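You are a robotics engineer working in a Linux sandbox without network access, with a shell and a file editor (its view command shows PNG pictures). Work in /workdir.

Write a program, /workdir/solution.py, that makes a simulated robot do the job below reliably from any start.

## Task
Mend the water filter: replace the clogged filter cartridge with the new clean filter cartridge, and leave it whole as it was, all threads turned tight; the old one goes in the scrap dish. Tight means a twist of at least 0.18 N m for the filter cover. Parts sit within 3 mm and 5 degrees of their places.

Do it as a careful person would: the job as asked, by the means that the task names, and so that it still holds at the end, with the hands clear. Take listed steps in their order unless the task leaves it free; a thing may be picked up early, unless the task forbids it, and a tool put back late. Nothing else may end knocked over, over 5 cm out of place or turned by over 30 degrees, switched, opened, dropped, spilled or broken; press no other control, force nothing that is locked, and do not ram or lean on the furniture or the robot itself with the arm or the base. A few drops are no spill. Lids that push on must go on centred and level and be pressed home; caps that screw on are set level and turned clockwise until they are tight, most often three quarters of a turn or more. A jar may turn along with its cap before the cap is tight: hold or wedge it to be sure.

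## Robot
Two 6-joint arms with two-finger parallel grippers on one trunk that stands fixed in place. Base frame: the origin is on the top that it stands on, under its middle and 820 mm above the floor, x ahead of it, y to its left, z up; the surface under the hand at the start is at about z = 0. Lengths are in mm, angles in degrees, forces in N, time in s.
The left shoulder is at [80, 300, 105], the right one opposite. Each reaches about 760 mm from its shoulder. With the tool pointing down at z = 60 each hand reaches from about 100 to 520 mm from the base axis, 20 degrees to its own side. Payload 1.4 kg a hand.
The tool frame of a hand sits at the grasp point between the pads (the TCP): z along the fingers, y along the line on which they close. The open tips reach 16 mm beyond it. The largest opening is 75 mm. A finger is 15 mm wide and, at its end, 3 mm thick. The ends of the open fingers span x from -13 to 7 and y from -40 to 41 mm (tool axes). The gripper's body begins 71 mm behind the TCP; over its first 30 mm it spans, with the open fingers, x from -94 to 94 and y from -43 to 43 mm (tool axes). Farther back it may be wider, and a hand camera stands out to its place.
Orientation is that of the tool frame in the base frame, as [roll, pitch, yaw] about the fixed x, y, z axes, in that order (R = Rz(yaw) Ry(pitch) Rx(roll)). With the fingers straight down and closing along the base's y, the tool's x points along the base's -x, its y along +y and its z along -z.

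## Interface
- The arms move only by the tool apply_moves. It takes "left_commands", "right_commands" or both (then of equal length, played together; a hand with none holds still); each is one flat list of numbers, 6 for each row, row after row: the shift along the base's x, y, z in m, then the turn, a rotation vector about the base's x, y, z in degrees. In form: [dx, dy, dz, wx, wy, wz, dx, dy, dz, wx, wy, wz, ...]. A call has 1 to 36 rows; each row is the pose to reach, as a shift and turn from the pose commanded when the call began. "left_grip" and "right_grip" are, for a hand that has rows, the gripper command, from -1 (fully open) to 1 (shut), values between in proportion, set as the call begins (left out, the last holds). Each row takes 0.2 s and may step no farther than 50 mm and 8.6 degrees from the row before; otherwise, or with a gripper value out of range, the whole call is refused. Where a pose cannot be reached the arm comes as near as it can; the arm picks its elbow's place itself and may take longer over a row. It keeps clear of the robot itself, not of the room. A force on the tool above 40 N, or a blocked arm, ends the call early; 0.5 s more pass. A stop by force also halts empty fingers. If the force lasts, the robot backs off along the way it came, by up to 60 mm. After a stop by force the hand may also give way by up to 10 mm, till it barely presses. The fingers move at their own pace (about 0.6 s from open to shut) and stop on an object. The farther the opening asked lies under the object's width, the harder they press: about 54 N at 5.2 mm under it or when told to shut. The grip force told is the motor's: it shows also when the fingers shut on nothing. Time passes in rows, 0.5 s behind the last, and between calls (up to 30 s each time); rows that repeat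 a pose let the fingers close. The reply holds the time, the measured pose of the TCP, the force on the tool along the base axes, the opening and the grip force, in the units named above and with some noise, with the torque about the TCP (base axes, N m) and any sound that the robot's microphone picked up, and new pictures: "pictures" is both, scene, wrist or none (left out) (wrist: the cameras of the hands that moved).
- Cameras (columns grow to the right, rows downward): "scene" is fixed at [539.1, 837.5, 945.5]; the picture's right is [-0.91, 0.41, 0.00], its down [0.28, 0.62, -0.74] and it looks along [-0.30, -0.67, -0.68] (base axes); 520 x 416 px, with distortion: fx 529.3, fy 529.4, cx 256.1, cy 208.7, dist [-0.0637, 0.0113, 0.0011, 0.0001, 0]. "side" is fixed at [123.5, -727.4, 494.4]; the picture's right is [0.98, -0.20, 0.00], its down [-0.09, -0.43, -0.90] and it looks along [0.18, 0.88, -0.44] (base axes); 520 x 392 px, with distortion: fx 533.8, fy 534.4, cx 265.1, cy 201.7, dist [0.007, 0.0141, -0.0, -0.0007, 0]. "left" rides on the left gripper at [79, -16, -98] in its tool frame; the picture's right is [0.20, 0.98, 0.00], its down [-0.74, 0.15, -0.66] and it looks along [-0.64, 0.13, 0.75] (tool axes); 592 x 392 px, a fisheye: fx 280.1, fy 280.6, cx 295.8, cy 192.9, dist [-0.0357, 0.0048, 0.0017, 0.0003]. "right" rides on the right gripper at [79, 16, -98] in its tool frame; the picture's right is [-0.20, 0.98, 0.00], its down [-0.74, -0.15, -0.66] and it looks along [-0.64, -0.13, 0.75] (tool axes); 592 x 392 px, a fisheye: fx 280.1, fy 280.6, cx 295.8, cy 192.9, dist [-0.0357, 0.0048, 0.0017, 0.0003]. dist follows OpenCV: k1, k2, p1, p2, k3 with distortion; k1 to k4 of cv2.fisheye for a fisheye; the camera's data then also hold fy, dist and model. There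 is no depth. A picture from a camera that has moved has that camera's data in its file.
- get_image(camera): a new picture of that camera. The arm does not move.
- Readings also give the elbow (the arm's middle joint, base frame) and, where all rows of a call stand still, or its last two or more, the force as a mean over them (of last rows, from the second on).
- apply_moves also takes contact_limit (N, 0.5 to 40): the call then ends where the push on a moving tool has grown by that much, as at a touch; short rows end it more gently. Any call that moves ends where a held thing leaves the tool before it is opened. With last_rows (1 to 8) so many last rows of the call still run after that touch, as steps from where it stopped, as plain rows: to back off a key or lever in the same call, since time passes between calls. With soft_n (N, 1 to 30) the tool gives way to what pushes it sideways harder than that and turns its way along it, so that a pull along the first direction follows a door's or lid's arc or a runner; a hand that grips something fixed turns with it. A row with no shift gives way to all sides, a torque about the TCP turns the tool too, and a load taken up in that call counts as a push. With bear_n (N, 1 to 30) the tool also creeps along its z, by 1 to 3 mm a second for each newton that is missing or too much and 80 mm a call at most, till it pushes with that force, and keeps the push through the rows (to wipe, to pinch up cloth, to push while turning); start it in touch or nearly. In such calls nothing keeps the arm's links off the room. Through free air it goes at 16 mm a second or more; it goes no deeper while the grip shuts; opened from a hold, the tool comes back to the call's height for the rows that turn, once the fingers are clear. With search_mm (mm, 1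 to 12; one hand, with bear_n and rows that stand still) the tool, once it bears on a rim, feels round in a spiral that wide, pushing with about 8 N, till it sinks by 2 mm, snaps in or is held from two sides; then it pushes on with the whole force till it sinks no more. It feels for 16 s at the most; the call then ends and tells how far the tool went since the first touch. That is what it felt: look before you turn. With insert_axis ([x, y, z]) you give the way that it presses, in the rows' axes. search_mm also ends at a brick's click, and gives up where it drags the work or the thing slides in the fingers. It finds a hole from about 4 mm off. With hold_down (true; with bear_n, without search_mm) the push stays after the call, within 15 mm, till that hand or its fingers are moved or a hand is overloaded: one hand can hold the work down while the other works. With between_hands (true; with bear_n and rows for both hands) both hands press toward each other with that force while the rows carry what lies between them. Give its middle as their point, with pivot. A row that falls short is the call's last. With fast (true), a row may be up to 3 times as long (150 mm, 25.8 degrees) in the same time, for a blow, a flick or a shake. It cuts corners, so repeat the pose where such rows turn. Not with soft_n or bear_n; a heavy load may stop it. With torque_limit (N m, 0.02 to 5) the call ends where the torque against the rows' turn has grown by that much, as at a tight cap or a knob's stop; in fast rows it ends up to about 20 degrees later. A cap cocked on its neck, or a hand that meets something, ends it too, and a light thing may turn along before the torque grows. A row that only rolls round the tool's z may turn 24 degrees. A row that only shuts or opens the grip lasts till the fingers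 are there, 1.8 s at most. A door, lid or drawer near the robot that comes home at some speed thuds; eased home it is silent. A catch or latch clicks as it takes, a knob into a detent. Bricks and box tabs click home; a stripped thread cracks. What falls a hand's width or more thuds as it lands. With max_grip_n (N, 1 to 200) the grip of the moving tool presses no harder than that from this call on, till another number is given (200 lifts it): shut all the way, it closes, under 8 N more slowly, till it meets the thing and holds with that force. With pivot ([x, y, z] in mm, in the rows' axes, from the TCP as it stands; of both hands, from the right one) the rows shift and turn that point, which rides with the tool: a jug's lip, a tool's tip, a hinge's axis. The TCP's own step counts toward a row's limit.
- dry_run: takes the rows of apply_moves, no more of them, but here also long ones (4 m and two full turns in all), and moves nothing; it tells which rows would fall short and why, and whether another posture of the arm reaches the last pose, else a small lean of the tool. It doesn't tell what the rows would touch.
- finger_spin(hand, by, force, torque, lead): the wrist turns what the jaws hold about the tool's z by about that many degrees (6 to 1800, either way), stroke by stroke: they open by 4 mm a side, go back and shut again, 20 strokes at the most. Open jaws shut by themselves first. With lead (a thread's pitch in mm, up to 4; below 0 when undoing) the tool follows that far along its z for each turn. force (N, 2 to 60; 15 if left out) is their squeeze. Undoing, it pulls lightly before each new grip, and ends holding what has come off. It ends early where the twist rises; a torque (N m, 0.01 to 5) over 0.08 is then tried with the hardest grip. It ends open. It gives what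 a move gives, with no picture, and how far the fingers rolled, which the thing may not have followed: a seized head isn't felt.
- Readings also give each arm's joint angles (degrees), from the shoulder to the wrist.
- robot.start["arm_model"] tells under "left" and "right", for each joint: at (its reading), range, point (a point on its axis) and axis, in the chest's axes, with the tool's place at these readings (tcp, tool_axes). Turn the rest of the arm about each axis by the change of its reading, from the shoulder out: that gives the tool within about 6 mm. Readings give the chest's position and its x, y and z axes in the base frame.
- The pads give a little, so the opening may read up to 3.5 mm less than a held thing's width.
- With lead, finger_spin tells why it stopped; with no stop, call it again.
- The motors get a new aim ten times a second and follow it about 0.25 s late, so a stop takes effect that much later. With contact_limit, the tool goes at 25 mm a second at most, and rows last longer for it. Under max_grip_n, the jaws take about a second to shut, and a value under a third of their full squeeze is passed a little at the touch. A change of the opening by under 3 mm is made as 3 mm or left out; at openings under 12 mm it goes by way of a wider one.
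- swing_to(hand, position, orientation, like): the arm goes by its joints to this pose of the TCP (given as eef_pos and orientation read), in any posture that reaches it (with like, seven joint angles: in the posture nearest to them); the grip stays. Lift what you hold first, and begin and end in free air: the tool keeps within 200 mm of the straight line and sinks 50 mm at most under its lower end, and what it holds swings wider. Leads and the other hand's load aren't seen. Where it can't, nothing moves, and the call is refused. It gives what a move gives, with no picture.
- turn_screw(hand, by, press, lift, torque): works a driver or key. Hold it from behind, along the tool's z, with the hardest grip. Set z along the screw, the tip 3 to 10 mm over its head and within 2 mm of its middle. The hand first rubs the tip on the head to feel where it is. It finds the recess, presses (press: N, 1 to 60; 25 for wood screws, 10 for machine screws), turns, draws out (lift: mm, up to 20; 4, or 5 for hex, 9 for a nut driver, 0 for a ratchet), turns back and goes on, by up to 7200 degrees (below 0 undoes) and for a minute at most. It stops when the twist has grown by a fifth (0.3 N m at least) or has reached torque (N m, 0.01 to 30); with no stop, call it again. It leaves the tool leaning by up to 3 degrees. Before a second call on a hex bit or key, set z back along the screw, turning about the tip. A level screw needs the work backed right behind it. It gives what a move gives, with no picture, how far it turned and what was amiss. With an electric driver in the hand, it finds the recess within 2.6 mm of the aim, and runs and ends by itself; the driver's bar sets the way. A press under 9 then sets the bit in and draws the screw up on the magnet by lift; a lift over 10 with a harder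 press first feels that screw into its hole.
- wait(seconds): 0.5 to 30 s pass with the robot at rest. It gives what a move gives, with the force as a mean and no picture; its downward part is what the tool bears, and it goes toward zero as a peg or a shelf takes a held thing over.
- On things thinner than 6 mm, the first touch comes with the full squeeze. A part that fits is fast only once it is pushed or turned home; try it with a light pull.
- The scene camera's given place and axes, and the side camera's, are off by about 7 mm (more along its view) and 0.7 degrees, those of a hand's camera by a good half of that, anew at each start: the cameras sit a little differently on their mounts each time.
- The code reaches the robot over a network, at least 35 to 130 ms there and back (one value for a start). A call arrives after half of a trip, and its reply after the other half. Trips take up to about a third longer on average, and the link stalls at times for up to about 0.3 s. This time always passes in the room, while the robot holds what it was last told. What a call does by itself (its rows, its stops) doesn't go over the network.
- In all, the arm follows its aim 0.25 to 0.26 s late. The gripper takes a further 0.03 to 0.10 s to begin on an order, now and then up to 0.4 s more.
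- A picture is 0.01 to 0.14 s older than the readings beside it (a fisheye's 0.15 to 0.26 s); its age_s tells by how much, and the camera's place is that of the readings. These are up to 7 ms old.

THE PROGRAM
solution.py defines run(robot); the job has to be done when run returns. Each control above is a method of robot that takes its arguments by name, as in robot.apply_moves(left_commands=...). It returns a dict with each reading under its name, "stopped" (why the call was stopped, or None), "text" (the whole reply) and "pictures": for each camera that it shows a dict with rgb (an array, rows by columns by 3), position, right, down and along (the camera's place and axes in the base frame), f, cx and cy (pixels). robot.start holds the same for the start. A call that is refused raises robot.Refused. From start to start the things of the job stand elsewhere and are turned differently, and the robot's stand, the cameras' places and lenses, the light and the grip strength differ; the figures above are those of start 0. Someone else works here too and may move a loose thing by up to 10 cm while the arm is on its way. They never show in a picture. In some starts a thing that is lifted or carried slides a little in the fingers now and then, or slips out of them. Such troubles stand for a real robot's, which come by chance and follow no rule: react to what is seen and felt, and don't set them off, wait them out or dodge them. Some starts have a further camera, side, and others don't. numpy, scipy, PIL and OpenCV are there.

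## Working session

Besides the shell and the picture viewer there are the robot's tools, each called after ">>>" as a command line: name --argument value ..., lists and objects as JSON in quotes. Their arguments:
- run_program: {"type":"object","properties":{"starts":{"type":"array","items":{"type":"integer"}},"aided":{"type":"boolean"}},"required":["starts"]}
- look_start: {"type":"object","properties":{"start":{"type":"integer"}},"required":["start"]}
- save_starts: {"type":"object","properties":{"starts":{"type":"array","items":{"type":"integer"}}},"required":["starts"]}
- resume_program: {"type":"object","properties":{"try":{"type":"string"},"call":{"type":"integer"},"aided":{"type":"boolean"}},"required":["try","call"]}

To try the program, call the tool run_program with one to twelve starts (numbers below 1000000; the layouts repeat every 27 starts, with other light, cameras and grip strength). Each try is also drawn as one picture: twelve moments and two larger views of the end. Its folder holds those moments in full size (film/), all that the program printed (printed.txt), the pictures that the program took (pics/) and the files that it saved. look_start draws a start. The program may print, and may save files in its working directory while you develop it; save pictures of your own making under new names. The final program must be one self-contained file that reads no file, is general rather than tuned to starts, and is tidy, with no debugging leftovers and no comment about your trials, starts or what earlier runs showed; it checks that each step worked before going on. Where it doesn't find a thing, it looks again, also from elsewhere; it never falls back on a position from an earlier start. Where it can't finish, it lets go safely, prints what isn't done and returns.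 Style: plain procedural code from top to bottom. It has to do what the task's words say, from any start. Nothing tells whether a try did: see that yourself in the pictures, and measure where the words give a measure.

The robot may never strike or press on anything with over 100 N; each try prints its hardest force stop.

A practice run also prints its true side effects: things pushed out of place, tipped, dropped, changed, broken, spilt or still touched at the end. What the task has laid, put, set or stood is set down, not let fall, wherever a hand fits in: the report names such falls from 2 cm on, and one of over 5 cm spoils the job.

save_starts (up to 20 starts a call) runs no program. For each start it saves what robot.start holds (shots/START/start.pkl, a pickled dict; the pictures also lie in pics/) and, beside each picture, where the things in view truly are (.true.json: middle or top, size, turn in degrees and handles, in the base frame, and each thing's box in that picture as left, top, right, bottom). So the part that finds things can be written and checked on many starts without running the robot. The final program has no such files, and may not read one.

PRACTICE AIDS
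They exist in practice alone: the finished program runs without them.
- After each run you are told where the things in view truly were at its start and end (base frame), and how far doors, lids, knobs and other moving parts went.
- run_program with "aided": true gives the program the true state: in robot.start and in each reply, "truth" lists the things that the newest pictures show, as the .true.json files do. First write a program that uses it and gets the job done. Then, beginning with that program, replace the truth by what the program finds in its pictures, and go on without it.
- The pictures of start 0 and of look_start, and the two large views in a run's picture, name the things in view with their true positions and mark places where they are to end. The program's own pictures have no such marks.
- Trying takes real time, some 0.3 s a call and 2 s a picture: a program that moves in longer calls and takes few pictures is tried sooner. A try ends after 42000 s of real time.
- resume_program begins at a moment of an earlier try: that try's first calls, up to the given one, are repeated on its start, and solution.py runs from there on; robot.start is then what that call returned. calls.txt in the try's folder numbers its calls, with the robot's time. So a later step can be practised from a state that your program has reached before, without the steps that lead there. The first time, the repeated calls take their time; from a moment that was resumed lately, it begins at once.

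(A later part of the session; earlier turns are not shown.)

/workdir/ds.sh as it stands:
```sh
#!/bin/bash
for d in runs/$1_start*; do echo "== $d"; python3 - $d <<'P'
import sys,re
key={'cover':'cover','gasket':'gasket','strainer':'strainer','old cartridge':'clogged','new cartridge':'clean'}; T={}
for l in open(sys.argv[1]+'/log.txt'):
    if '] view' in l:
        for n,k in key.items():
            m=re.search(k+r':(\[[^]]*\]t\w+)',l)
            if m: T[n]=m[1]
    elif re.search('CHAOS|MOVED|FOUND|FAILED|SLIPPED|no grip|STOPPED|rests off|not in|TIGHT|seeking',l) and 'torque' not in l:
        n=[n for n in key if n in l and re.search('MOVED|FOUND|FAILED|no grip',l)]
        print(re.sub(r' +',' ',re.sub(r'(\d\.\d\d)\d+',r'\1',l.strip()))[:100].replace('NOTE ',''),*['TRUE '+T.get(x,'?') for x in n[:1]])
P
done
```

>>> run_program --starts '[3012,3013,3014,3015,3016,3017,3018,3019,3020,3021]' --aided true

```text
start 3012: the program ran to its end; ended at 1630 s after 1132 calls; force stops 0; side effects: none; picture: runs/045_start3012/film.png
truly, at the start (base frame, mm): clean filter cartridge middle [370.0, -144.0, 50.0], turned -87.0 degrees; filter cover middle [314.0, -39.0, 88.0], turned -87.0 degrees; filter scrap top [257.0, 231.0, 16.0], turned -87.0 degrees; roller heater switch middle [445.0, 316.0, 28.0], turned to -0.0 degrees (shut 0.0, open 50.0); rechargeable cell middle [407.0, -358.0, 8.0], turned -67.0 degrees; curling wand switch middle [302.0, -363.0, 44.0], turned to -0.0 degrees (shut 0.0, open 50.0); wax heat dial middle [426.0, 165.0, 40.0], turned to 0.0 degrees (shut 0.0, open 140.0); roller heater lid middle [511.0, 394.0, 102.0], turned to -0.0 degrees (shut 0.0, open 95.0); hair dryer switch middle [337.0, 433.0,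 48.0], turned to -0.0 degrees (shut 0.0, open 50.0); roller heater middle [511.0, 394.0, 35.0], turned -87.0 degrees; hair dryer middle [321.0, 399.0, 36.0], turned -87.0 degrees; sprung minus contact middle [532.0, -361.0, 24.0], slid to -0.0 (shut 0.0, open 4.0); scrap dish middle [257.0, 231.0, 22.0], turned -87.0 degrees; curling wand cord middle [562.0, -265.0, 49.0]; wax warmer middle [514.0, 169.0, 38.0], turned -87.0 degrees; curling wand middle [312.0, -462.0, 18.0], turned -87.0 degrees
truly, at the end (base frame, mm): clean filter cartridge middle [314.0, -39.0, 68.0], turned -83.0 degrees; filter cover middle [314.0, -39.0, 88.0], turned 65.0 degrees; clogged filter cartridge middle [255.0, 233.0, 54.0], turned -48.0 degrees; filter scrap top [257.0, 231.0, 16.0], turned -87.0 degrees; hair dryer switch middle [337.0, 433.0, 48.0], turned to -0.0 degrees (shut 0.0, open 50.0); hair dryer middle [321.0, 399.0, 36.0], turned -87.0 degrees; curling wand switch middle [302.0, -363.0, 44.0], turned to -0.0 degrees (shut 0.0, open 50.0); hot roller middle [341.0, 490.0, 30.0], turned 93.0 degrees; roller heater lid middle [511.0, 394.0, 102.0], turned to -0.0 degrees (shut 0.0, open 95.0); curling wand middle [312.0, -462.0, 18.0], turned -87.0 degrees; roller heater switch middle [445.0, 316.0, 28.0], turned to -0.0 degrees (shut 0.0, open 50.0); scrap dish middle [257.0, 231.0, 22.0], turned -87.0 degrees; rechargeable cell middle [407.0, -358.0, 8.0], turned -67.0 degrees; roller heater middle [511.0, 394.0, 35.0], turned -87.0 degrees; cleaner start button middle [410.0, 584.0, 25.0], slid to -0.0 (shut 0.0, open 3.0); wax heat dial middle [426.0, 165.0, 40.0], turned to 0.0 degrees (shut 0.0, open 140.0)
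truly, parts that move: roller heater switch turns from 0 (shut) to 50 (open) degrees: -0 at the start, -0 to -0 on the way, -0 at the end; curling wand switch turns from 0 (shut) to 50 (open) degrees: -0 at the start, -0 to -0 on the way, -0 at the end; wax heat dial turns from 0 (shut) to 140 (open) degrees: 0 at the start, 0 to 0 on the way, 0 at the end; roller heater lid turns from 0 (shut) to 95 (open) degrees: -0 at the start, -0 to -0 on the way, -0 at the end; hair dryer switch turns from 0 (shut) to 50 (open) degrees: -0 at the start, -0 to -0 on the way, -0 at the end; sprung minus contact slides from 0 (shut) to 4 (open) mm: -0 at the start, -0 to -0 on the way, -0 at the end; lavender oil bottle pump slides from 0 (shut) to 14 (open) mm: -0 at the start, -0 to -0 on the way, -0 at the end; cleaner start button slides from 0 (shut) to 3 (open) mm: -0 at the start, -0 to -0 on the way, -0 at the end
The new cartridge slipped out of the fingers.
The gasket slipped out of the fingers.
Done: the new cartridge is in, the cover is tight, and the old cartridge is in the dish.

start 3013: the program ran to its end; ended at 1205 s after 850 calls; force stops 0; side effects: none; picture: runs/045_start3013/film.png
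truly, at the start (base frame, mm): clean filter cartridge middle [344.0, -207.0, 50.0], turned -96.0 degrees; filter cover middle [306.0, -94.0, 88.0], turned -96.0 degrees; filter scrap top [293.0, 181.0, 16.0], turned -96.0 degrees; hair dryer switch middle [404.0, 368.0, 48.0], turned to -0.0 degrees (shut 0.0, open 50.0); hair dryer middle [383.0, 337.0, 36.0], turned -96.0 degrees; roller heater switch middle [492.0, 235.0, 28.0], turned to -0.0 degrees (shut 0.0, open 50.0); curling wand cord middle [514.0, -358.0, 49.0]; hot roller middle [418.0, 424.0, 30.0], turned 84.0 degrees; toothbrush charger middle [529.0, -312.0, 17.0], turned -96.0 degrees; roller heater lid middle [570.0, 302.0, 102.0], turned to -0.0 degrees (shut 0.0, open 95.0); nail lamp button middle [537.0, -188.0, 109.0], slid to -0.0 (shut 0.0, open 3.0); scrap dish middle [293.0, 181.0, 22.0], turned -96.0 degrees; rechargeable cell middle [346.0, -425.0, 8.0], turned -76.0 degrees; roller heater middle [570.0, 302.0, 35.0], turned -96.0 degrees; sprung minus contact middle [469.0, -447.0, 24.0], slid to -0.0 (shut 0.0, open 4.0); battery charger middle [482.0, -448.0, 14.0], turned -96.0 degrees
truly, at the end (base frame, mm): clean filter cartridge middle [306.0, -95.0, 68.0], turned -84.0 degrees; filter cover middle [306.0, -94.0, 88.0], turned 56.0 degrees; clogged filter cartridge middle [293.0, 181.0, 54.0], turned -57.0 degrees; filter scrap top [293.0, 181.0, 16.0], turned -96.0 degrees; hair dryer middle [383.0, 337.0, 36.0], turned -96.0 degrees; hair dryer switch middle [404.0, 368.0, 48.0], turned to -0.0 degrees (shut 0.0, open 50.0); curling wand switch middle [242.0, -412.0, 44.0], turned to -0.0 degrees (shut 0.0, open 50.0); hot roller middle [418.0, 424.0, 30.0], turned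 84.0 degrees; curling wand middle [236.0, -512.0, 18.0], turned -96.0 degrees; rechargeable cell middle [346.0, -425.0, 8.0], turned -76.0 degrees; water filter housing middle [306.0, -94.0, 38.0], turned -99.0 degrees; cleaner start button middle [501.0, 505.0, 25.0], slid to -0.0 (shut 0.0, open 3.0); scrap dish middle [293.0, 181.0, 22.0], turned -96.0 degrees; roller heater lid middle [570.0, 302.0, 102.0], turned to -0.0 degrees (shut 0.0, open 95.0); roller heater switch middle [492.0, 235.0, 28.0], turned to -0.0 degrees (shut 0.0, open 50.0); curling wand cord middle [514.0, -358.0, 49.0]
truly, parts that move: hair dryer switch turns from 0 (shut) to 50 (open) degrees: -0 at the start, -0 to -0 on the way, -0 at the end; roller heater switch turns from 0 (shut) to 50 (open) degrees: -0 at the start, -0 to -0 on the way, -0 at the end; roller heater lid turns from 0 (shut) to 95 (open) degrees: -0 at the start, -0 to -0 on the way, -0 at the end; nail lamp button slides from 0 (shut) to 3 (open) mm: -0 at the start, -0 to -0 on the way, -0 at the end; sprung minus contact slides from 0 (shut) to 4 (open) mm: -0 at the start, -0 to -0 on the way, -0 at the end; curling wand switch turns from 0 (shut) to 50 (open) degrees: -0 at the start, -0 to -0 on the way, -0 at the end; cleaner start button slides from 0 (shut) to 3 (open) mm: -0 at the start, -0 to -0 on the way, -0 at the end; ultrasonic cleaner lid turns from 0 (shut) to 100 (open) degrees: -0 at the start, -0 to -0 on the way, -0 at the end
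Done: the new cartridge is in, the cover is tight, and the old cartridge is in the dish.

start 3014: the program ran to its end; ended at 1659 s after 1163 calls; force stops 0; side effects: none; picture: runs/045_start3014/film.png
truly, at the start (base frame, mm): clean filter cartridge middle [349.0, -206.0, 50.0], turned -94.0 degrees; filter cover middle [307.0, -95.0, 88.0], turned -94.0 degrees; filter scrap top [282.0, 179.0, 16.0], turned -94.0 degrees; hair dryer switch middle [385.0, 371.0, 48.0], turned to -0.0 degrees (shut 0.0, open 50.0); hair dryer middle [366.0, 339.0, 36.0], turned -94.0 degrees; roller heater switch middle [479.0, 242.0, 28.0], turned to -0.0 degrees (shut 0.0, open 50.0); roller heater lid middle [553.0, 312.0, 102.0], turned to -0.0 degrees (shut 0.0, open 95.0); curling wand cord middle [525.0, -349.0, 49.0]; hot roller middle [396.0, 427.0, 30.0], turned 86.0 degrees; rechargeable cell middle [360.0, -423.0, 8.0], turned -74.0 degrees; toothbrush charger middle [538.0, -304.0, 17.0], turned -94.0 degrees; roller heater middle [554.0, 312.0, 35.0], turned -94.0 degrees; nail lamp button middle [542.0, -179.0, 109.0], slid to -0.0 (shut 0.0, open 3.0); scrap dish middle [282.0, 179.0, 22.0], turned -94.0 degrees; sprung minus contact middle [484.0, -440.0, 24.0], slid to -0.0 (shut 0.0, open 4.0); curling wand switch middle [255.0, -415.0, 44.0], turned to -0.0 degrees (shut 0.0, open 50.0)
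truly, at the end (base frame, mm): clean filter cartridge middle [307.0, -96.0, 68.0], turned -76.0 degrees; filter cover middle [307.0, -95.0, 88.0], turned 70.0 degrees; clogged filter cartridge middle [282.0, 180.0, 54.0], turned -55.0 degrees; filter scrap top [282.0, 179.0, 16.0], turned -94.0 degrees; hair dryer middle [366.0, 339.0, 36.0], turned -94.0 degrees; hair dryer switch middle [385.0, 371.0, 48.0], turned to -0.0 degrees (shut 0.0, open 50.0); hot roller middle [396.0, 427.0, 30.0], turned 86.0 degrees; curling wand switch middle [255.0, -415.0, 44.0], turned to -0.0 degrees (shut 0.0, open 50.0); rechargeable cell middle [360.0, -423.0, 8.0], turned -74.0 degrees; curling wand middle [254.0, -515.0, 18.0], turned -94.0 degrees; water filter housing middle [307.0, -95.0, 38.0], turned -97.0 degrees; cleaner start button middle [476.0, 512.0, 25.0], slid to -0.0 (shut 0.0, open 3.0); roller heater lid middle [553.0, 312.0, 102.0], turned to -0.0 degrees (shut 0.0, open 95.0); scrap dish middle [282.0, 179.0, 22.0], turned -94.0 degrees; roller heater switch middle [479.0, 242.0, 28.0], turned to -0.0 degrees (shut 0.0, open 50.0); roller heater middle [554.0, 312.0, 35.0], turned -94.0 degrees
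truly, parts that move: hair dryer switch turns from 0 (shut) to 50 (open) degrees: -0 at the start, -0 to -0 on the way, -0 at the end; roller heater switch turns from 0 (shut) to 50 (open) degrees: -0 at the start, -0 to -0 on the way, -0 at the end; roller heater lid turns from 0 (shut) to 95 (open) degrees: -0 at the start, -0 to -0 on the way, -0 at the end; nail lamp button slides from 0 (shut) to 3 (open) mm: -0 at the start, -0 to -0 on the way, -0 at the end; sprung minus contact slides from 0 (shut) to 4 (open) mm: -0 at the start, -0 to -0 on the way, -0 at the end; curling wand switch turns from 0 (shut) to 50 (open) degrees: -0 at the start, -0 to -0 on the way, -0 at the end; cleaner start button slides from 0 (shut) to 3 (open) mm: -0 at the start, -0 to -0 on the way, -0 at the end; ultrasonic cleaner lid turns from 0 (shut) to 100 (open) degrees: -0 at the start, -0 to -0 on the way, -0 at the end
Done: the new cartridge is in, the cover is tight, and the old cartridge is in the dish.

start 3015: the program ran to its end; ended at 1330 s after 952 calls; force stops 0; side effects: none; picture: runs/045_start3015/film.png
truly, at the start (base frame, mm): clean filter cartridge middle [343.0, -208.0, 50.0], turned -96.0 degrees; filter cover middle [304.0, -96.0, 88.0], turned -96.0 degrees; filter scrap top [289.0, 179.0, 16.0], turned -96.0 degrees; hair dryer switch middle [399.0, 367.0, 48.0], turned to -0.0 degrees (shut 0.0, open 50.0); hair dryer middle [378.0, 336.0, 36.0], turned -96.0 degrees; roller heater switch middle [488.0, 234.0, 28.0], turned to -0.0 degrees (shut 0.0, open 50.0); curling wand cord middle [513.0, -358.0, 49.0]; hot roller middle [412.0, 423.0, 30.0], turned 84.0 degrees; roller heater lid middle [565.0, 302.0,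 102.0], turned to -0.0 degrees (shut 0.0, open 95.0); toothbrush charger middle [528.0, -313.0, 17.0], turned -96.0 degrees; nail lamp button middle [536.0, -188.0, 109.0], slid to -0.0 (shut 0.0, open 3.0); rechargeable cell middle [346.0, -426.0, 8.0], turned -76.0 degrees; scrap dish middle [289.0, 179.0, 22.0], turned -96.0 degrees; roller heater middle [565.0, 302.0, 35.0], turned -96.0 degrees; sprung minus contact middle [469.0, -447.0, 24.0], slid to -0.0 (shut 0.0, open 4.0); battery charger middle [482.0, -449.0, 14.0], turned -96.0 degrees
truly, at the end (base frame, mm): clean filter cartridge middle [303.0, -97.0, 68.0], turned -77.0 degrees; filter cover middle [304.0, -96.0, 88.0], turned 72.0 degrees; clogged filter cartridge middle [286.0, 180.0, 54.0], turned -56.0 degrees; filter scrap top [289.0, 179.0, 16.0], turned -96.0 degrees; hair dryer middle [378.0, 336.0, 36.0], turned -96.0 degrees; hair dryer switch middle [399.0, 367.0, 48.0], turned to -0.0 degrees (shut 0.0, open 50.0); curling wand switch middle [241.0, -414.0, 44.0], turned to -0.0 degrees (shut 0.0, open 50.0); hot roller middle [412.0, 423.0, 30.0], turned 84.0 degrees; water filter housing middle [304.0, -96.0, 38.0], turned -99.0 degrees; rechargeable cell middle [346.0, -426.0, 8.0], turned -76.0 degrees; curling wand middle [236.0, -514.0, 18.0], turned -96.0 degrees; cleaner start button middle [495.0, 505.0, 25.0], slid to -0.0 (shut 0.0, open 3.0); scrap dish middle [289.0, 179.0, 22.0], turned -96.0 degrees; roller heater lid middle [565.0, 302.0, 102.0], turned to -0.0 degrees (shut 0.0, open 95.0); roller heater switch middle [488.0, 234.0, 28.0], turned to -0.0 degrees (shut 0.0, open 50.0); nail lamp button middle [536.0, -188.0, 109.0], slid to -0.0 (shut 0.0, open 3.0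)
truly, parts that move: hair dryer switch turns from 0 (shut) to 50 (open) degrees: -0 at the start, -0 to -0 on the way, -0 at the end; roller heater switch turns from 0 (shut) to 50 (open) degrees: -0 at the start, -0 to -0 on the way, -0 at the end; roller heater lid turns from 0 (shut) to 95 (open) degrees: -0 at the start, -0 to -0 on the way, -0 at the end; nail lamp button slides from 0 (shut) to 3 (open) mm: -0 at the start, -0 to -0 on the way, -0 at the end; sprung minus contact slides from 0 (shut) to 4 (open) mm: -0 at the start, -0 to -0 on the way, -0 at the end; curling wand switch turns from 0 (shut) to 50 (open) degrees: -0 at the start, -0 to -0 on the way, -0 at the end; cleaner start button slides from 0 (shut) to 3 (open) mm: -0 at the start, -0 to -0 on the way, -0 at the end; ultrasonic cleaner lid turns from 0 (shut) to 100 (open) degrees: -0 at the start, -0 to -0 on the way, -0 at the end
Done: the new cartridge is in, the cover is tight, and the old cartridge is in the dish.

start 3016: the program ran to its end; ended at 1346 s after 950 calls; force stops 0; side effects: none; picture: runs/045_start3016/film.png
truly, at the start (base frame, mm): clean filter cartridge middle [339.0, -199.0, 50.0], turned -92.0 degrees; filter cover middle [292.0, -90.0, 88.0], turned -92.0 degrees; filter scrap top [257.0, 183.0, 16.0], turned -92.0 degrees; roller heater switch middle [451.0, 253.0, 28.0], turned to -0.0 degrees (shut 0.0, open 50.0); hair dryer switch middle [353.0, 379.0, 48.0], turned to -0.0 degrees (shut 0.0, open 50.0); roller heater lid middle [523.0, 326.0, 102.0], turned to -0.0 degrees (shut 0.0, open 95.0); hair dryer middle [335.0, 346.0, 36.0], turned -92.0 degrees; curling wand cord middle [520.0, -336.0, 49.0]; roller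 heater middle [524.0, 326.0, 35.0], turned -92.0 degrees; hot roller middle [362.0, 435.0, 30.0], turned 88.0 degrees; rechargeable cell middle [358.0, -416.0, 8.0], turned -72.0 degrees; toothbrush charger middle [531.0, -290.0, 17.0], turned -92.0 degrees; nail lamp button middle [530.0, -165.0, 109.0], slid to -0.0 (shut 0.0, open 3.0); sprung minus contact middle [482.0, -429.0, 24.0], slid to -0.0 (shut 0.0, open 4.0); battery charger middle [495.0, -429.0, 14.0], turned -92.0 degrees; curling wand switch middle [253.0, -412.0, 44.0], turned to -0.0 degrees (shut 0.0, open 50.0)
truly, at the end (base frame, mm): clean filter cartridge middle [291.0, -90.0, 68.0], turned -78.0 degrees; filter cover middle [292.0, -90.0, 88.0], turned 47.0 degrees; clogged filter cartridge middle [256.0, 182.0, 54.0], turned -53.0 degrees; filter scrap top [257.0, 183.0, 16.0], turned -92.0 degrees; hair dryer switch middle [353.0, 379.0, 48.0], turned to -0.0 degrees (shut 0.0, open 50.0); hair dryer middle [335.0, 346.0, 36.0], turned -92.0 degrees; hot roller middle [362.0, 435.0, 30.0], turned 88.0 degrees; curling wand switch middle [253.0, -412.0, 44.0], turned to -0.0 degrees (shut 0.0, open 50.0); roller heater lid middle [523.0, 326.0, 102.0], turned to -0.0 degrees (shut 0.0, open 95.0); rechargeable cell middle [358.0, -416.0, 8.0], turned -72.0 degrees; cleaner start button middle [439.0, 523.0, 25.0], slid to -0.0 (shut 0.0, open 3.0); water filter housing middle [292.0, -90.0, 38.0], turned -95.0 degrees; curling wand middle [255.0, -512.0, 18.0], turned -92.0 degrees; roller heater switch middle [451.0, 253.0, 28.0], turned to -0.0 degrees (shut 0.0, open 50.0); scrap dish middle [257.0, 183.0, 22.0], turned -92.0 degrees; roller heater middle [524.0, 326.0, 35.0], turned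 -92.0 degrees
truly, parts that move: roller heater switch turns from 0 (shut) to 50 (open) degrees: -0 at the start, -0 to -0 on the way, -0 at the end; hair dryer switch turns from 0 (shut) to 50 (open) degrees: -0 at the start, -0 to -0 on the way, -0 at the end; roller heater lid turns from 0 (shut) to 95 (open) degrees: -0 at the start, -0 to -0 on the way, -0 at the end; nail lamp button slides from 0 (shut) to 3 (open) mm: -0 at the start, -0 to -0 on the way, -0 at the end; sprung minus contact slides from 0 (shut) to 4 (open) mm: -0 at the start, -0 to -0 on the way, -0 at the end; curling wand switch turns from 0 (shut) to 50 (open) degrees: -0 at the start, -0 to -0 on the way, -0 at the end; cleaner start button slides from 0 (shut) to 3 (open) mm: -0 at the start, -0 to -0 on the way, -0 at the end; ultrasonic cleaner lid turns from 0 (shut) to 100 (open) degrees: -0 at the start, -0 to -0 on the way, -0 at the end
The gasket slipped out of the fingers.
The new cartridge slipped out of the fingers.
Done: the new cartridge is in, the cover is tight, and the old cartridge is in the dish.

start 3017: the program ran to its end; ended at 1425 s after 1002 calls; force stops 0; side effects: none; picture: runs/045_start3017/film.png
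truly, at the start (base frame, mm): clean filter cartridge middle [359.0, -177.0, 50.0], turned -90.0 degrees; filter cover middle [310.0, -69.0, 88.0], turned -90.0 degrees; filter scrap top [267.0, 203.0, 16.0], turned -90.0 degrees; roller heater switch middle [460.0, 278.0, 28.0], turned to -0.0 degrees (shut 0.0, open 50.0); hair dryer switch middle [358.0, 401.0, 48.0], turned to -0.0 degrees (shut 0.0, open 50.0); roller heater lid middle [529.0, 353.0, 102.0], turned to -0.0 degrees (shut 0.0, open 95.0); hair dryer middle [341.0, 368.0, 36.0], turned -90.0 degrees; rechargeable cell middle [385.0, -393.0, 8.0], turned -70.0 degrees; curling wand cord middle [544.0, -309.0, 49.0]; roller heater middle [530.0, 353.0, 35.0], turned -90.0 degrees; curling wand switch middle [279.0, -392.0, 44.0], turned to -0.0 degrees (shut 0.0, open 50.0); wax heat dial middle [432.0, 128.0, 40.0], turned to 0.0 degrees (shut 0.0, open 140.0); scrap dish middle [267.0, 203.0, 22.0], turned -90.0 degrees; hot roller middle [365.0, 458.0, 30.0], turned 90.0 degrees; toothbrush charger middle [554.0, -262.0, 17.0], turned -90.0 degrees; battery charger middle [522.0, -402.0, 14.0], turned -90.0 degrees
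truly, at the end (base frame, mm): clean filter cartridge middle [309.0, -70.0, 68.0], turned -71.0 degrees; filter cover middle [310.0, -69.0, 88.0], turned 76.0 degrees; clogged filter cartridge middle [264.0, 204.0, 54.0], turned -58.0 degrees; filter scrap top [267.0, 203.0, 16.0], turned -90.0 degrees; hair dryer switch middle [358.0, 401.0, 48.0], turned to -0.0 degrees (shut 0.0, open 50.0); hair dryer middle [341.0, 368.0, 36.0], turned -90.0 degrees; hot roller middle [365.0, 458.0, 30.0], turned 90.0 degrees; curling wand switch middle [279.0, -392.0, 44.0], turned to -0.0 degrees (shut 0.0, open 50.0); roller heater lid middle [529.0, 353.0, 102.0], turned to -0.0 degrees (shut 0.0, open 95.0); curling wand middle [284.0, -492.0, 18.0], turned -90.0 degrees; roller heater switch middle [460.0, 278.0, 28.0], turned to -0.0 degrees (shut 0.0, open 50.0); rechargeable cell middle [385.0, -393.0, 8.0], turned -70.0 degrees; cleaner start button middle [439.0, 548.0, 25.0], slid to -0.0 (shut 0.0, open 3.0); scrap dish middle [267.0, 203.0, 22.0], turned -90.0 degrees; water filter housing middle [310.0, -69.0, 38.0], turned -93.0 degrees; roller heater middle [530.0, 353.0, 35.0], turned -90.0 degrees
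truly, parts that move: roller heater switch turns from 0 (shut) to 50 (open) degrees: -0 at the start, -0 to -0 on the way, -0 at the end; hair dryer switch turns from 0 (shut) to 50 (open) degrees: -0 at the start, -0 to -0 on the way, -0 at the end; roller heater lid turns from 0 (shut) to 95 (open) degrees: -0 at the start, -0 to -0 on the way, -0 at the end; curling wand switch turns from 0 (shut) to 50 (open) degrees: -0 at the start, -0 to -0 on the way, -0 at the end; wax heat dial turns from 0 (shut) to 140 (open) degrees: 0 at the start, 0 to 0 on the way, 0 at the end; nail lamp button slides from 0 (shut) to 3 (open) mm: -0 at the start, -0 to -0 on the way, -0 at the end; cleaner start button slides from 0 (shut) to 3 (open) mm: -0 at the start, -0 to -0 on the way, -0 at the end; ultrasonic cleaner lid turns from 0 (shut) to 100 (open) degrees: -0 at the start, -0 to -0 on the way, -0 at the end
Done: the new cartridge is in, the cover is tight, and the old cartridge is in the dish.

start 3018: the program ran to its end; ended at 1403 s after 961 calls; force stops 0; side effects: none; picture: runs/045_start3018/film.png
truly, at the start (base frame, mm): clean filter cartridge middle [340.0, -240.0, 50.0], turned -96.0 degrees; filter cover middle [302.0, -128.0, 88.0], turned -96.0 degrees; filter scrap top [290.0, 148.0, 16.0], turned -96.0 degrees; hair dryer switch middle [402.0, 334.0, 48.0], turned to -0.0 degrees (shut 0.0, open 50.0); hair dryer middle [381.0, 303.0, 36.0], turned -96.0 degrees; hot roller middle [415.0, 390.0, 30.0], turned 84.0 degrees; nail lamp button middle [533.0, -222.0, 109.0], slid to -0.0 (shut 0.0, open 3.0); roller heater switch middle [489.0, 201.0, 28.0], turned to -0.0 degrees (shut 0.0, open 50.0); curling wand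 cord middle [509.0, -392.0, 49.0]; roller heater lid middle [567.0, 267.0, 102.0], turned to -0.0 degrees (shut 0.0, open 95.0); toothbrush charger middle [524.0, -347.0, 17.0], turned -96.0 degrees; roller heater middle [568.0, 267.0, 35.0], turned -96.0 degrees; scrap dish middle [290.0, 148.0, 22.0], turned -96.0 degrees; nail lamp middle [519.0, -165.0, 53.0], turned -96.0 degrees; rechargeable cell middle [341.0, -458.0, 8.0], turned -76.0 degrees; water filter housing middle [302.0, -128.0, 38.0], turned -96.0 degrees
truly, at the end (base frame, mm): clean filter cartridge middle [301.0, -128.0, 68.0], turned -77.0 degrees; filter cover middle [302.0, -128.0, 88.0], turned 52.0 degrees; clogged filter cartridge middle [290.0, 145.0, 54.0], turned -56.0 degrees; filter scrap top [290.0, 147.0, 16.0], turned -96.0 degrees; hair dryer middle [381.0, 303.0, 36.0], turned -96.0 degrees; hair dryer switch middle [402.0, 334.0, 48.0], turned to -0.0 degrees (shut 0.0, open 50.0); hot roller middle [415.0, 390.0, 30.0], turned 84.0 degrees; water filter housing middle [302.0, -128.0, 38.0], turned -99.0 degrees; curling wand switch middle [236.0, -445.0, 44.0], turned to -0.0 degrees (shut 0.0, open 50.0); cleaner start button middle [499.0, 471.0, 25.0], slid to -0.0 (shut 0.0, open 3.0); rechargeable cell middle [341.0, -458.0, 8.0], turned -76.0 degrees; nail lamp button middle [533.0, -222.0, 109.0], slid to -0.0 (shut 0.0, open 3.0); water filter work board middle [305.0, -56.0, 15.0], turned -96.0 degrees; curling wand middle [230.0, -545.0, 18.0], turned -96.0 degrees; roller heater lid middle [567.0, 267.0, 102.0], turned to -0.0 degrees (shut 0.0, open 95.0); scrap dish middle [290.0, 147.0, 22.0], turned -96.0 degrees
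truly, parts that move: hair dryer switch turns from 0 (shut) to 50 (open) degrees: -0 at the start, -0 to -0 on the way, -0 at the end; nail lamp button slides from 0 (shut) to 3 (open) mm: -0 at the start, -0 to -0 on the way, -0 at the end; roller heater switch turns from 0 (shut) to 50 (open) degrees: -0 at the start, -0 to -0 on the way, -0 at the end; roller heater lid turns from 0 (shut) to 95 (open) degrees: -0 at the start, -0 to -0 on the way, -0 at the end; sprung minus contact slides from 0 (shut) to 4 (open) mm: -0 at the start, -0 to -0 on the way, -0 at the end; curling wand switch turns from 0 (shut) to 50 (open) degrees: -0 at the start, -0 to -0 on the way, -0 at the end; cleaner start button slides from 0 (shut) to 3 (open) mm: -0 at the start, -0 to -0 on the way, -0 at the end; ultrasonic cleaner lid turns from 0 (shut) to 100 (open) degrees: -0 at the start, -0 to -0 on the way, -0 at the end
Done: the new cartridge is in, the cover is tight, and the old cartridge is in the dish.

start 3019: the program ran to its end; ended at 1393 s after 971 calls; force stops 0; side effects: none; picture: runs/045_start3019/film.png
truly, at the start (base frame, mm): clean filter cartridge middle [365.0, -143.0, 50.0], turned -85.0 degrees; filter cover middle [306.0, -40.0, 88.0], turned -85.0 degrees; filter scrap top [240.0, 228.0, 16.0], turned -85.0 degrees; roller heater switch middle [426.0, 318.0, 28.0], turned to -0.0 degrees (shut 0.0, open 50.0); rechargeable cell middle [408.0, -357.0, 8.0], turned -65.0 degrees; roller heater lid middle [489.0, 399.0, 102.0], turned to -0.0 degrees (shut 0.0, open 95.0); curling wand switch middle [303.0, -364.0, 44.0], turned to -0.0 degrees (shut 0.0, open 50.0); wax heat dial middle [411.0, 167.0, 40.0], turned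 to 0.0 degrees (shut 0.0, open 140.0); roller heater middle [490.0, 399.0, 35.0], turned -85.0 degrees; sprung minus contact middle [533.0, -355.0, 24.0], slid to -0.0 (shut 0.0, open 4.0); wax warmer middle [499.0, 174.0, 38.0], turned -85.0 degrees; curling wand cord middle [560.0, -259.0, 49.0]; hair dryer switch middle [314.0, 432.0, 48.0], turned to -0.0 degrees (shut 0.0, open 50.0); curling wand middle [316.0, -463.0, 18.0], turned -85.0 degrees; battery charger middle [545.0, -354.0, 14.0], turned -85.0 degrees; hair dryer middle [300.0, 398.0, 36.0], turned -85.0 degrees
truly, at the end (base frame, mm): clean filter cartridge middle [305.0, -40.0, 68.0], turned -72.0 degrees; filter cover middle [306.0, -40.0, 88.0], turned 88.0 degrees; clogged filter cartridge middle [239.0, 231.0, 54.0], turned -46.0 degrees; filter scrap top [240.0, 228.0, 16.0], turned -85.0 degrees; hair dryer switch middle [314.0, 432.0, 48.0], turned to -0.0 degrees (shut 0.0, open 50.0); curling wand switch middle [303.0, -364.0, 44.0], turned to -0.0 degrees (shut 0.0, open 50.0); hair dryer middle [300.0, 398.0, 36.0], turned -85.0 degrees; roller heater lid middle [489.0, 399.0, 102.0], turned to -0.0 degrees (shut 0.0, open 95.0); hot roller middle [317.0, 490.0, 30.0], turned 95.0 degrees; roller heater switch middle [426.0, 318.0, 28.0], turned to -0.0 degrees (shut 0.0, open 50.0); curling wand middle [316.0, -463.0, 18.0], turned -85.0 degrees; rechargeable cell middle [408.0, -357.0, 8.0], turned -65.0 degrees; roller heater middle [490.0, 399.0, 35.0], turned -85.0 degrees; scrap dish middle [240.0, 228.0, 22.0], turned -85.0 degrees; cleaner start button middle [383.0, 586.0, 25.0], slid to -0.0 (shut 0.0, open 3.0); water filter housing middle [306.0, -40.0, 38.0], turned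 -88.0 degrees
truly, parts that move: roller heater switch turns from 0 (shut) to 50 (open) degrees: -0 at the start, -0 to -0 on the way, -0 at the end; roller heater lid turns from 0 (shut) to 95 (open) degrees: -0 at the start, -0 to -0 on the way, -0 at the end; curling wand switch turns from 0 (shut) to 50 (open) degrees: -0 at the start, -0 to -0 on the way, -0 at the end; wax heat dial turns from 0 (shut) to 140 (open) degrees: 0 at the start, 0 to 0 on the way, 0 at the end; sprung minus contact slides from 0 (shut) to 4 (open) mm: -0 at the start, -0 to -0 on the way, -0 at the end; hair dryer switch turns from 0 (shut) to 50 (open) degrees: -0 at the start, -0 to -0 on the way, -0 at the end; lavender oil bottle pump slides from 0 (shut) to 14 (open) mm: -0 at the start, -0 to -0 on the way, -0 at the end; cleaner start button slides from 0 (shut) to 3 (open) mm: -0 at the start, -0 to -0 on the way, -0 at the end
Done: the new cartridge is in, the cover is tight, and the old cartridge is in the dish.

start 3020: the program ran to its end; ended at 1453 s after 1017 calls; force stops 0; side effects: none; picture: runs/045_start3020/film.png
truly, at the start (base frame, mm): clean filter cartridge middle [366.0, -126.0, 50.0], turned -85.0 degrees; filter cover middle [307.0, -22.0, 88.0], turned -85.0 degrees; filter scrap top [240.0, 245.0, 16.0], turned -85.0 degrees; roller heater switch middle [425.0, 337.0, 28.0], turned to -0.0 degrees (shut 0.0, open 50.0); rechargeable cell middle [411.0, -339.0, 8.0], turned -65.0 degrees; curling wand switch middle [306.0, -347.0, 44.0], turned to -0.0 degrees (shut 0.0, open 50.0); wax heat dial middle [411.0, 185.0, 40.0], turned to 0.0 degrees (shut 0.0, open 140.0); roller heater lid middle [487.0, 418.0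, 102.0], turned to -0.0 degrees (shut 0.0, open 95.0); wax warmer middle [498.0, 193.0, 38.0], turned -85.0 degrees; curling wand middle [320.0, -446.0, 18.0], turned -85.0 degrees; sprung minus contact middle [536.0, -336.0, 24.0], slid to -0.0 (shut 0.0, open 4.0); roller heater middle [488.0, 418.0, 35.0], turned -85.0 degrees; curling wand cord middle [562.0, -240.0, 49.0]; battery charger middle [548.0, -335.0, 14.0], turned -85.0 degrees; hair dryer switch middle [312.0, 450.0, 48.0], turned to -0.0 degrees (shut 0.0, open 50.0); scrap dish middle [240.0, 245.0, 22.0], turned -85.0 degrees
truly, at the end (base frame, mm): clean filter cartridge middle [306.0, -22.0, 68.0], turned -74.0 degrees; filter cover middle [307.0, -22.0, 88.0], turned 79.0 degrees; clogged filter cartridge middle [233.0, 245.0, 54.0], turned -46.0 degrees; filter scrap top [240.0, 245.0, 16.0], turned -85.0 degrees; curling wand switch middle [306.0, -347.0, 44.0], turned to -0.0 degrees (shut 0.0, open 50.0); hair dryer switch middle [312.0, 450.0, 48.0], turned to -0.0 degrees (shut 0.0, open 50.0); hair dryer middle [298.0, 416.0, 36.0], turned -85.0 degrees; roller heater lid middle [487.0, 418.0, 102.0], turned to -0.0 degrees (shut 0.0, open 95.0); hot roller middle [314.0, 507.0, 30.0], turned 95.0 degrees; roller heater switch middle [425.0, 337.0, 28.0], turned to -0.0 degrees (shut 0.0, open 50.0); curling wand middle [320.0, -446.0, 18.0], turned -85.0 degrees; rechargeable cell middle [411.0, -339.0, 8.0], turned -65.0 degrees; scrap dish middle [240.0, 245.0, 22.0], turned -85.0 degrees; roller heater middle [488.0, 418.0, 35.0], turned -85.0 degrees; wax heat dial middle [411.0, 185.0, 40.0], turned to 0.0 degrees (shut 0.0, open 140.0); cleaner start button middle [380.0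, 604.0, 25.0], slid to -0.0 (shut 0.0, open 3.0)
truly, parts that move: roller heater switch turns from 0 (shut) to 50 (open) degrees: -0 at the start, -0 to -0 on the way, -0 at the end; curling wand switch turns from 0 (shut) to 50 (open) degrees: -0 at the start, -0 to -0 on the way, -0 at the end; wax heat dial turns from 0 (shut) to 140 (open) degrees: 0 at the start, 0 to 0 on the way, 0 at the end; roller heater lid turns from 0 (shut) to 95 (open) degrees: -0 at the start, -0 to -0 on the way, -0 at the end; sprung minus contact slides from 0 (shut) to 4 (open) mm: -0 at the start, -0 to -0 on the way, -0 at the end; hair dryer switch turns from 0 (shut) to 50 (open) degrees: -0 at the start, -0 to -0 on the way, -0 at the end; lavender oil bottle pump slides from 0 (shut) to 14 (open) mm: -0 at the start, -0 to -0 on the way, -0 at the end; cleaner start button slides from 0 (shut) to 3 (open) mm: -0 at the start, -0 to -0 on the way, -0 at the end
Done: the new cartridge is in, the cover is tight, and the old cartridge is in the dish.

start 3021: the program ran to its end; ended at 1364 s after 929 calls; force stops 0; side effects: none; picture: runs/045_start3021/film.png
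truly, at the start (base frame, mm): clean filter cartridge middle [332.0, -196.0, 50.0], turned -96.0 degrees; filter cover middle [293.0, -83.0, 88.0], turned -96.0 degrees; filter scrap top [277.0, 192.0, 16.0], turned -96.0 degrees; hair dryer switch middle [387.0, 380.0, 48.0], turned to -0.0 degrees (shut 0.0, open 50.0); hair dryer middle [366.0, 349.0, 36.0], turned -96.0 degrees; roller heater switch middle [476.0, 247.0, 28.0], turned to -0.0 degrees (shut 0.0, open 50.0); curling wand cord middle [502.0, -345.0, 49.0]; roller heater lid middle [553.0, 315.0, 102.0], turned to -0.0 degrees (shut 0.0, open 95.0); toothbrush charger middle [517.0, -300.0, 17.0], turned -96.0 degrees; hot roller middle [400.0, 436.0, 30.0], turned 84.0 degrees; nail lamp button middle [525.0, -175.0, 109.0], slid to -0.0 (shut 0.0, open 3.0); rechargeable cell middle [335.0, -413.0, 8.0], turned -76.0 degrees; roller heater middle [553.0, 315.0, 35.0], turned -96.0 degrees; sprung minus contact middle [458.0, -434.0, 24.0], slid to -0.0 (shut 0.0, open 4.0); scrap dish middle [277.0, 192.0, 22.0], turned -96.0 degrees; battery charger middle [471.0, -436.0, 14.0], turned -96.0 degrees
truly, at the end (base frame, mm): clean filter cartridge middle [292.0, -82.0, 68.0], turned -77.0 degrees; filter cover middle [292.0, -83.0, 88.0], turned 39.0 degrees; clogged filter cartridge middle [276.0, 191.0, 54.0], turned -58.0 degrees; filter scrap top [277.0, 192.0, 16.0], turned -96.0 degrees; hair dryer middle [366.0, 349.0, 36.0], turned -96.0 degrees; hair dryer switch middle [387.0, 380.0, 48.0], turned to -0.0 degrees (shut 0.0, open 50.0); curling wand switch middle [231.0, -402.0, 44.0], turned to -0.0 degrees (shut 0.0, open 50.0); hot roller middle [400.0, 436.0, 30.0], turned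 84.0 degrees; rechargeable cell middle [335.0, -413.0, 8.0], turned -76.0 degrees; curling wand middle [226.0, -502.0, 18.0], turned -96.0 degrees; water filter housing middle [292.0, -83.0, 38.0], turned -99.0 degrees; cleaner start button middle [482.0, 518.0, 25.0], slid to -0.0 (shut 0.0, open 3.0); roller heater lid middle [553.0, 315.0, 102.0], turned to -0.0 degrees (shut 0.0, open 95.0); scrap dish middle [277.0, 192.0, 22.0], turned -96.0 degrees; roller heater switch middle [476.0, 247.0, 28.0], turned to -0.0 degrees (shut 0.0, open 50.0); curling wand cord middle [502.0, -345.0, 49.0]
truly, parts that move: hair dryer switch turns from 0 (shut) to 50 (open) degrees: -0 at the start, -0 to -0 on the way, -0 at the end; roller heater switch turns from 0 (shut) to 50 (open) degrees: -0 at the start, -0 to -0 on the way, -0 at the end; roller heater lid turns from 0 (shut) to 95 (open) degrees: -0 at the start, -0 to -0 on the way, -0 at the end; nail lamp button slides from 0 (shut) to 3 (open) mm: -0 at the start, -0 to -0 on the way, -0 at the end; sprung minus contact slides from 0 (shut) to 4 (open) mm: -0 at the start, -0 to -0 on the way, -0 at the end; curling wand switch turns from 0 (shut) to 50 (open) degrees: -0 at the start, -0 to -0 on the way, -0 at the end; cleaner start button slides from 0 (shut) to 3 (open) mm: -0 at the start, -0 to -0 on the way, -0 at the end; ultrasonic cleaner lid turns from 0 (shut) to 100 (open) degrees: -0 at the start, -0 to -0 on the way, -0 at the end
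The gasket slipped out of the fingers.
Done: the new cartridge is in, the cover is tight, and the old cartridge is in the dish.
```

```bash
cd /workdir; ./ds.sh 045 > tmp/ds.txt; echo "gasket filter:" $(grep -c "MOVED gasket filter" tmp/ds.txt); grep -v "MOVED [a-z ]* \(mat\|filter\|dish\) .*t0$" tmp/ds.txt; grep -h "TXT" runs/045_*/log.txt | grep -v "joints allow\|torque grew" | cut -c1-120
```

```text
gasket filter: 50
== runs/045_start3012
[462 c283] STOPPED stopped in row 8 (right hand): the held thing left the tool; the commanded pose i
[467 c284] SLIPPED new cartridge [ 50.26 -107.52 112.92] 0.0
[860 c602] not in gasket [ -0.62 -0.95 103.78]
[887 c623] not in gasket [ -1.41 -0.15 104.9 ]
[975 c698] STOPPED stopped in row 7 (right hand): the held thing left the tool; the commanded pose i
[979 c699] SLIPPED gasket [ -0.92 -1.89 127.56] 0.0
[1007 c718] MOVED gasket astray [-5.86 1.27 99.74] 0 TRUE [308, -38, 104]t46
[1210 c875] CHAOS drop gasket [ -0.54 8.42 110.05]
[1285 c923] seeking gasket [ 0. 0. 105.] 0.21 [ 3. 8. 101.] 40
[1285 c923] FOUND gasket astray [ 2.68 8.17 101.4 ] 40 TRUE [315, -33, 104]t45
[1328 c951] rests off [-56.93 74.27 13.42] 12.0
[1618 c1126] TIGHT [ 0. 0. 49.88]
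== runs/045_start3013
[849 c620] CHAOS drop gasket [ -3.61 -8.37 110.63]
[860 c630] FOUND gasket astray [ -4.05 -8.76 105.18] 0 TRUE [301, -102, 106]t22
[1194 c844] TIGHT [ 0. 0. 49.75]
== runs/045_start3014
[880 c620] seeking gasket [ 0. 0. 105.] 0.22 [ -5. 8. 101.] 90
[880 c620] MOVED gasket astray [ -3.05 5.87 100.91] 90 TRUE [299, -89, 105]t90
[939 c658] MOVED gasket astray [-53.67 76.41 24.5 ] 90 TRUE [257, -17, 24]t90
[1006 c706] no grip gasket 0.3 [ 0.6 -1.44 0.16] TRUE [257, -17, 24]t90
[1088 c771] not in gasket [ -0.72 -0.75 104.09]
[1225 c888] CHAOS drop gasket [ 5.08 4.88 110.94]
[1298 c936] seeking gasket [ 0. 0. 105.] 0.34 [ 8. 4. 103.] 37
[1298 c936] FOUND gasket astray [ 8.04 4.26 102.83] 37 TRUE [313, -92, 105]t36
[1648 c1157] TIGHT [ 0. 0. 49.67]
== runs/045_start3015
[926 c684] CHAOS drop gasket [ -1.04 -8.15 111. ]
[937 c694] FOUND gasket astray [ -0.81 -8.06 102.65] 0 TRUE [301, -104, 105]t32
[1319 c946] TIGHT [ 0. 0. 50.03]
== runs/045_start3016
[306 c174] STOPPED stopped in row 7 (right hand): the held thing left the tool; the commanded pose i
[310 c175] SLIPPED gasket [-56.46 74.11 34.64] 0.0
[477 c309] STOPPED stopped in row 8 (right hand): the held thing left the tool; the commanded pose i
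[482 c310] SLIPPED new cartridge [ 49.1 -110.33 113.81] 0.0
[933 c694] CHAOS drop gasket [ -2.64 -6.04 111.06]
[1005 c742] seeking gasket [ 0. 0. 105.] 0.26 [ -4. -7. 105.] 45
[1005 c742] FOUND gasket astray [ -3.82 -7.07 104.55] 45 TRUE [288, -96, 104]t44
[1334 c944] TIGHT [ 0. 0. 49.7]
== runs/045_start3017
[967 c699] CHAOS drop gasket [ -3.49 -4.58 110.28]
[978 c709] FOUND gasket astray [ -3.6 -3.7 104.08] 0 TRUE [305, -73, 104]t45
[1027 c747] rests off [-56.24 74.84 8.89] 12.0
[1414 c996] TIGHT [ 0. 0. 49.79]
== runs/045_start3018
[938 c681] CHAOS drop gasket [ -6.49 2.13 111.14]
[1013 c729] seeking gasket [ 0. 0. 105.] 0.26 [ -7. 0. 104.] 47
[1013 c729] FOUND gasket astray [ -6.67 0.21 104.49] 47 TRUE [296, -126, 104]t46
[1391 c955] TIGHT [ 0. 0. 49.15]
== runs/045_start3019
[857 c633] CHAOS drop gasket [ -5.12 6.53 110.83]
[930 c681] seeking gasket [ 0. 0. 105.] 0.3 [ -2. 7. 102.] 36
[930 c681] FOUND gasket astray [ -2.32 7.16 101.73] 36 TRUE [300, -35, 105]t35
[1025 c734] no grip gasket 0.0 [-0.57 0.77 1.7 ] TRUE [300, -35, 105]t35
[1381 c965] TIGHT [ 0. 0. 49.82]
== runs/045_start3020
[597 c399] MOVED gasket astray [ -1.13 -1.48 102.5 ] 0 TRUE [306, -24, 104]t17
[984 c727] CHAOS drop gasket [ -5.72 1.84 110.81]
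[1058 c775] seeking gasket [ 0. 0. 105.] 0.25 [ -5. 2. 102.] 44
[1058 c775] FOUND gasket astray [ -4.94 1.83 101.92] 44 TRUE [301, -22, 104]t46
[1440 c1011] TIGHT [ 0. 0. 49.66]
== runs/045_start3021
[904 c639] CHAOS drop gasket [ -7.41 -6.2 111.2 ]
[916 c649] FOUND gasket astray [ -6.74 -6.09 103.49] 0 TRUE [285, -89, 105]t34
[933 c663] no grip gasket 6.9 [-1.27 0.13 -0.61] TRUE [285, -89, 105]t34
[981 c702] STOPPED stopped in row 28 (right hand): the held thing left the tool; the commanded pose 
[990 c703] SLIPPED gasket [-51.49 76.7 132.56] 0.5
[999 c711] MOVED gasket mat [-18.04 90.04 12. ] 0 TRUE [284, 8, 15]t180
[1079 c773] MOVED gasket filter [-3.34 0.16 99. ] 0 TRUE [289, -86, 105]t147
[1351 c923] TIGHT [ 0. 0. 49.07]
[462 c283] TXT apply_moves stopped in row 8 (right hand): the held thing left the tool; the commanded pose is now the me
[975 c698] TXT apply_moves stopped in row 7 (right hand): the held thing left the tool; the commanded pose is now the me
[306 c174] TXT apply_moves stopped in row 7 (right hand): the held thing left the tool; the commanded pose is now the me
[477 c309] TXT apply_moves stopped in row 8 (right hand): the held thing left the tool; the commanded pose is now the me
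[981 c702] TXT apply_moves heard: thud
[981 c702] TXT apply_moves stopped in row 28 (right hand): the held thing left the tool; the commanded pose is now the m
```

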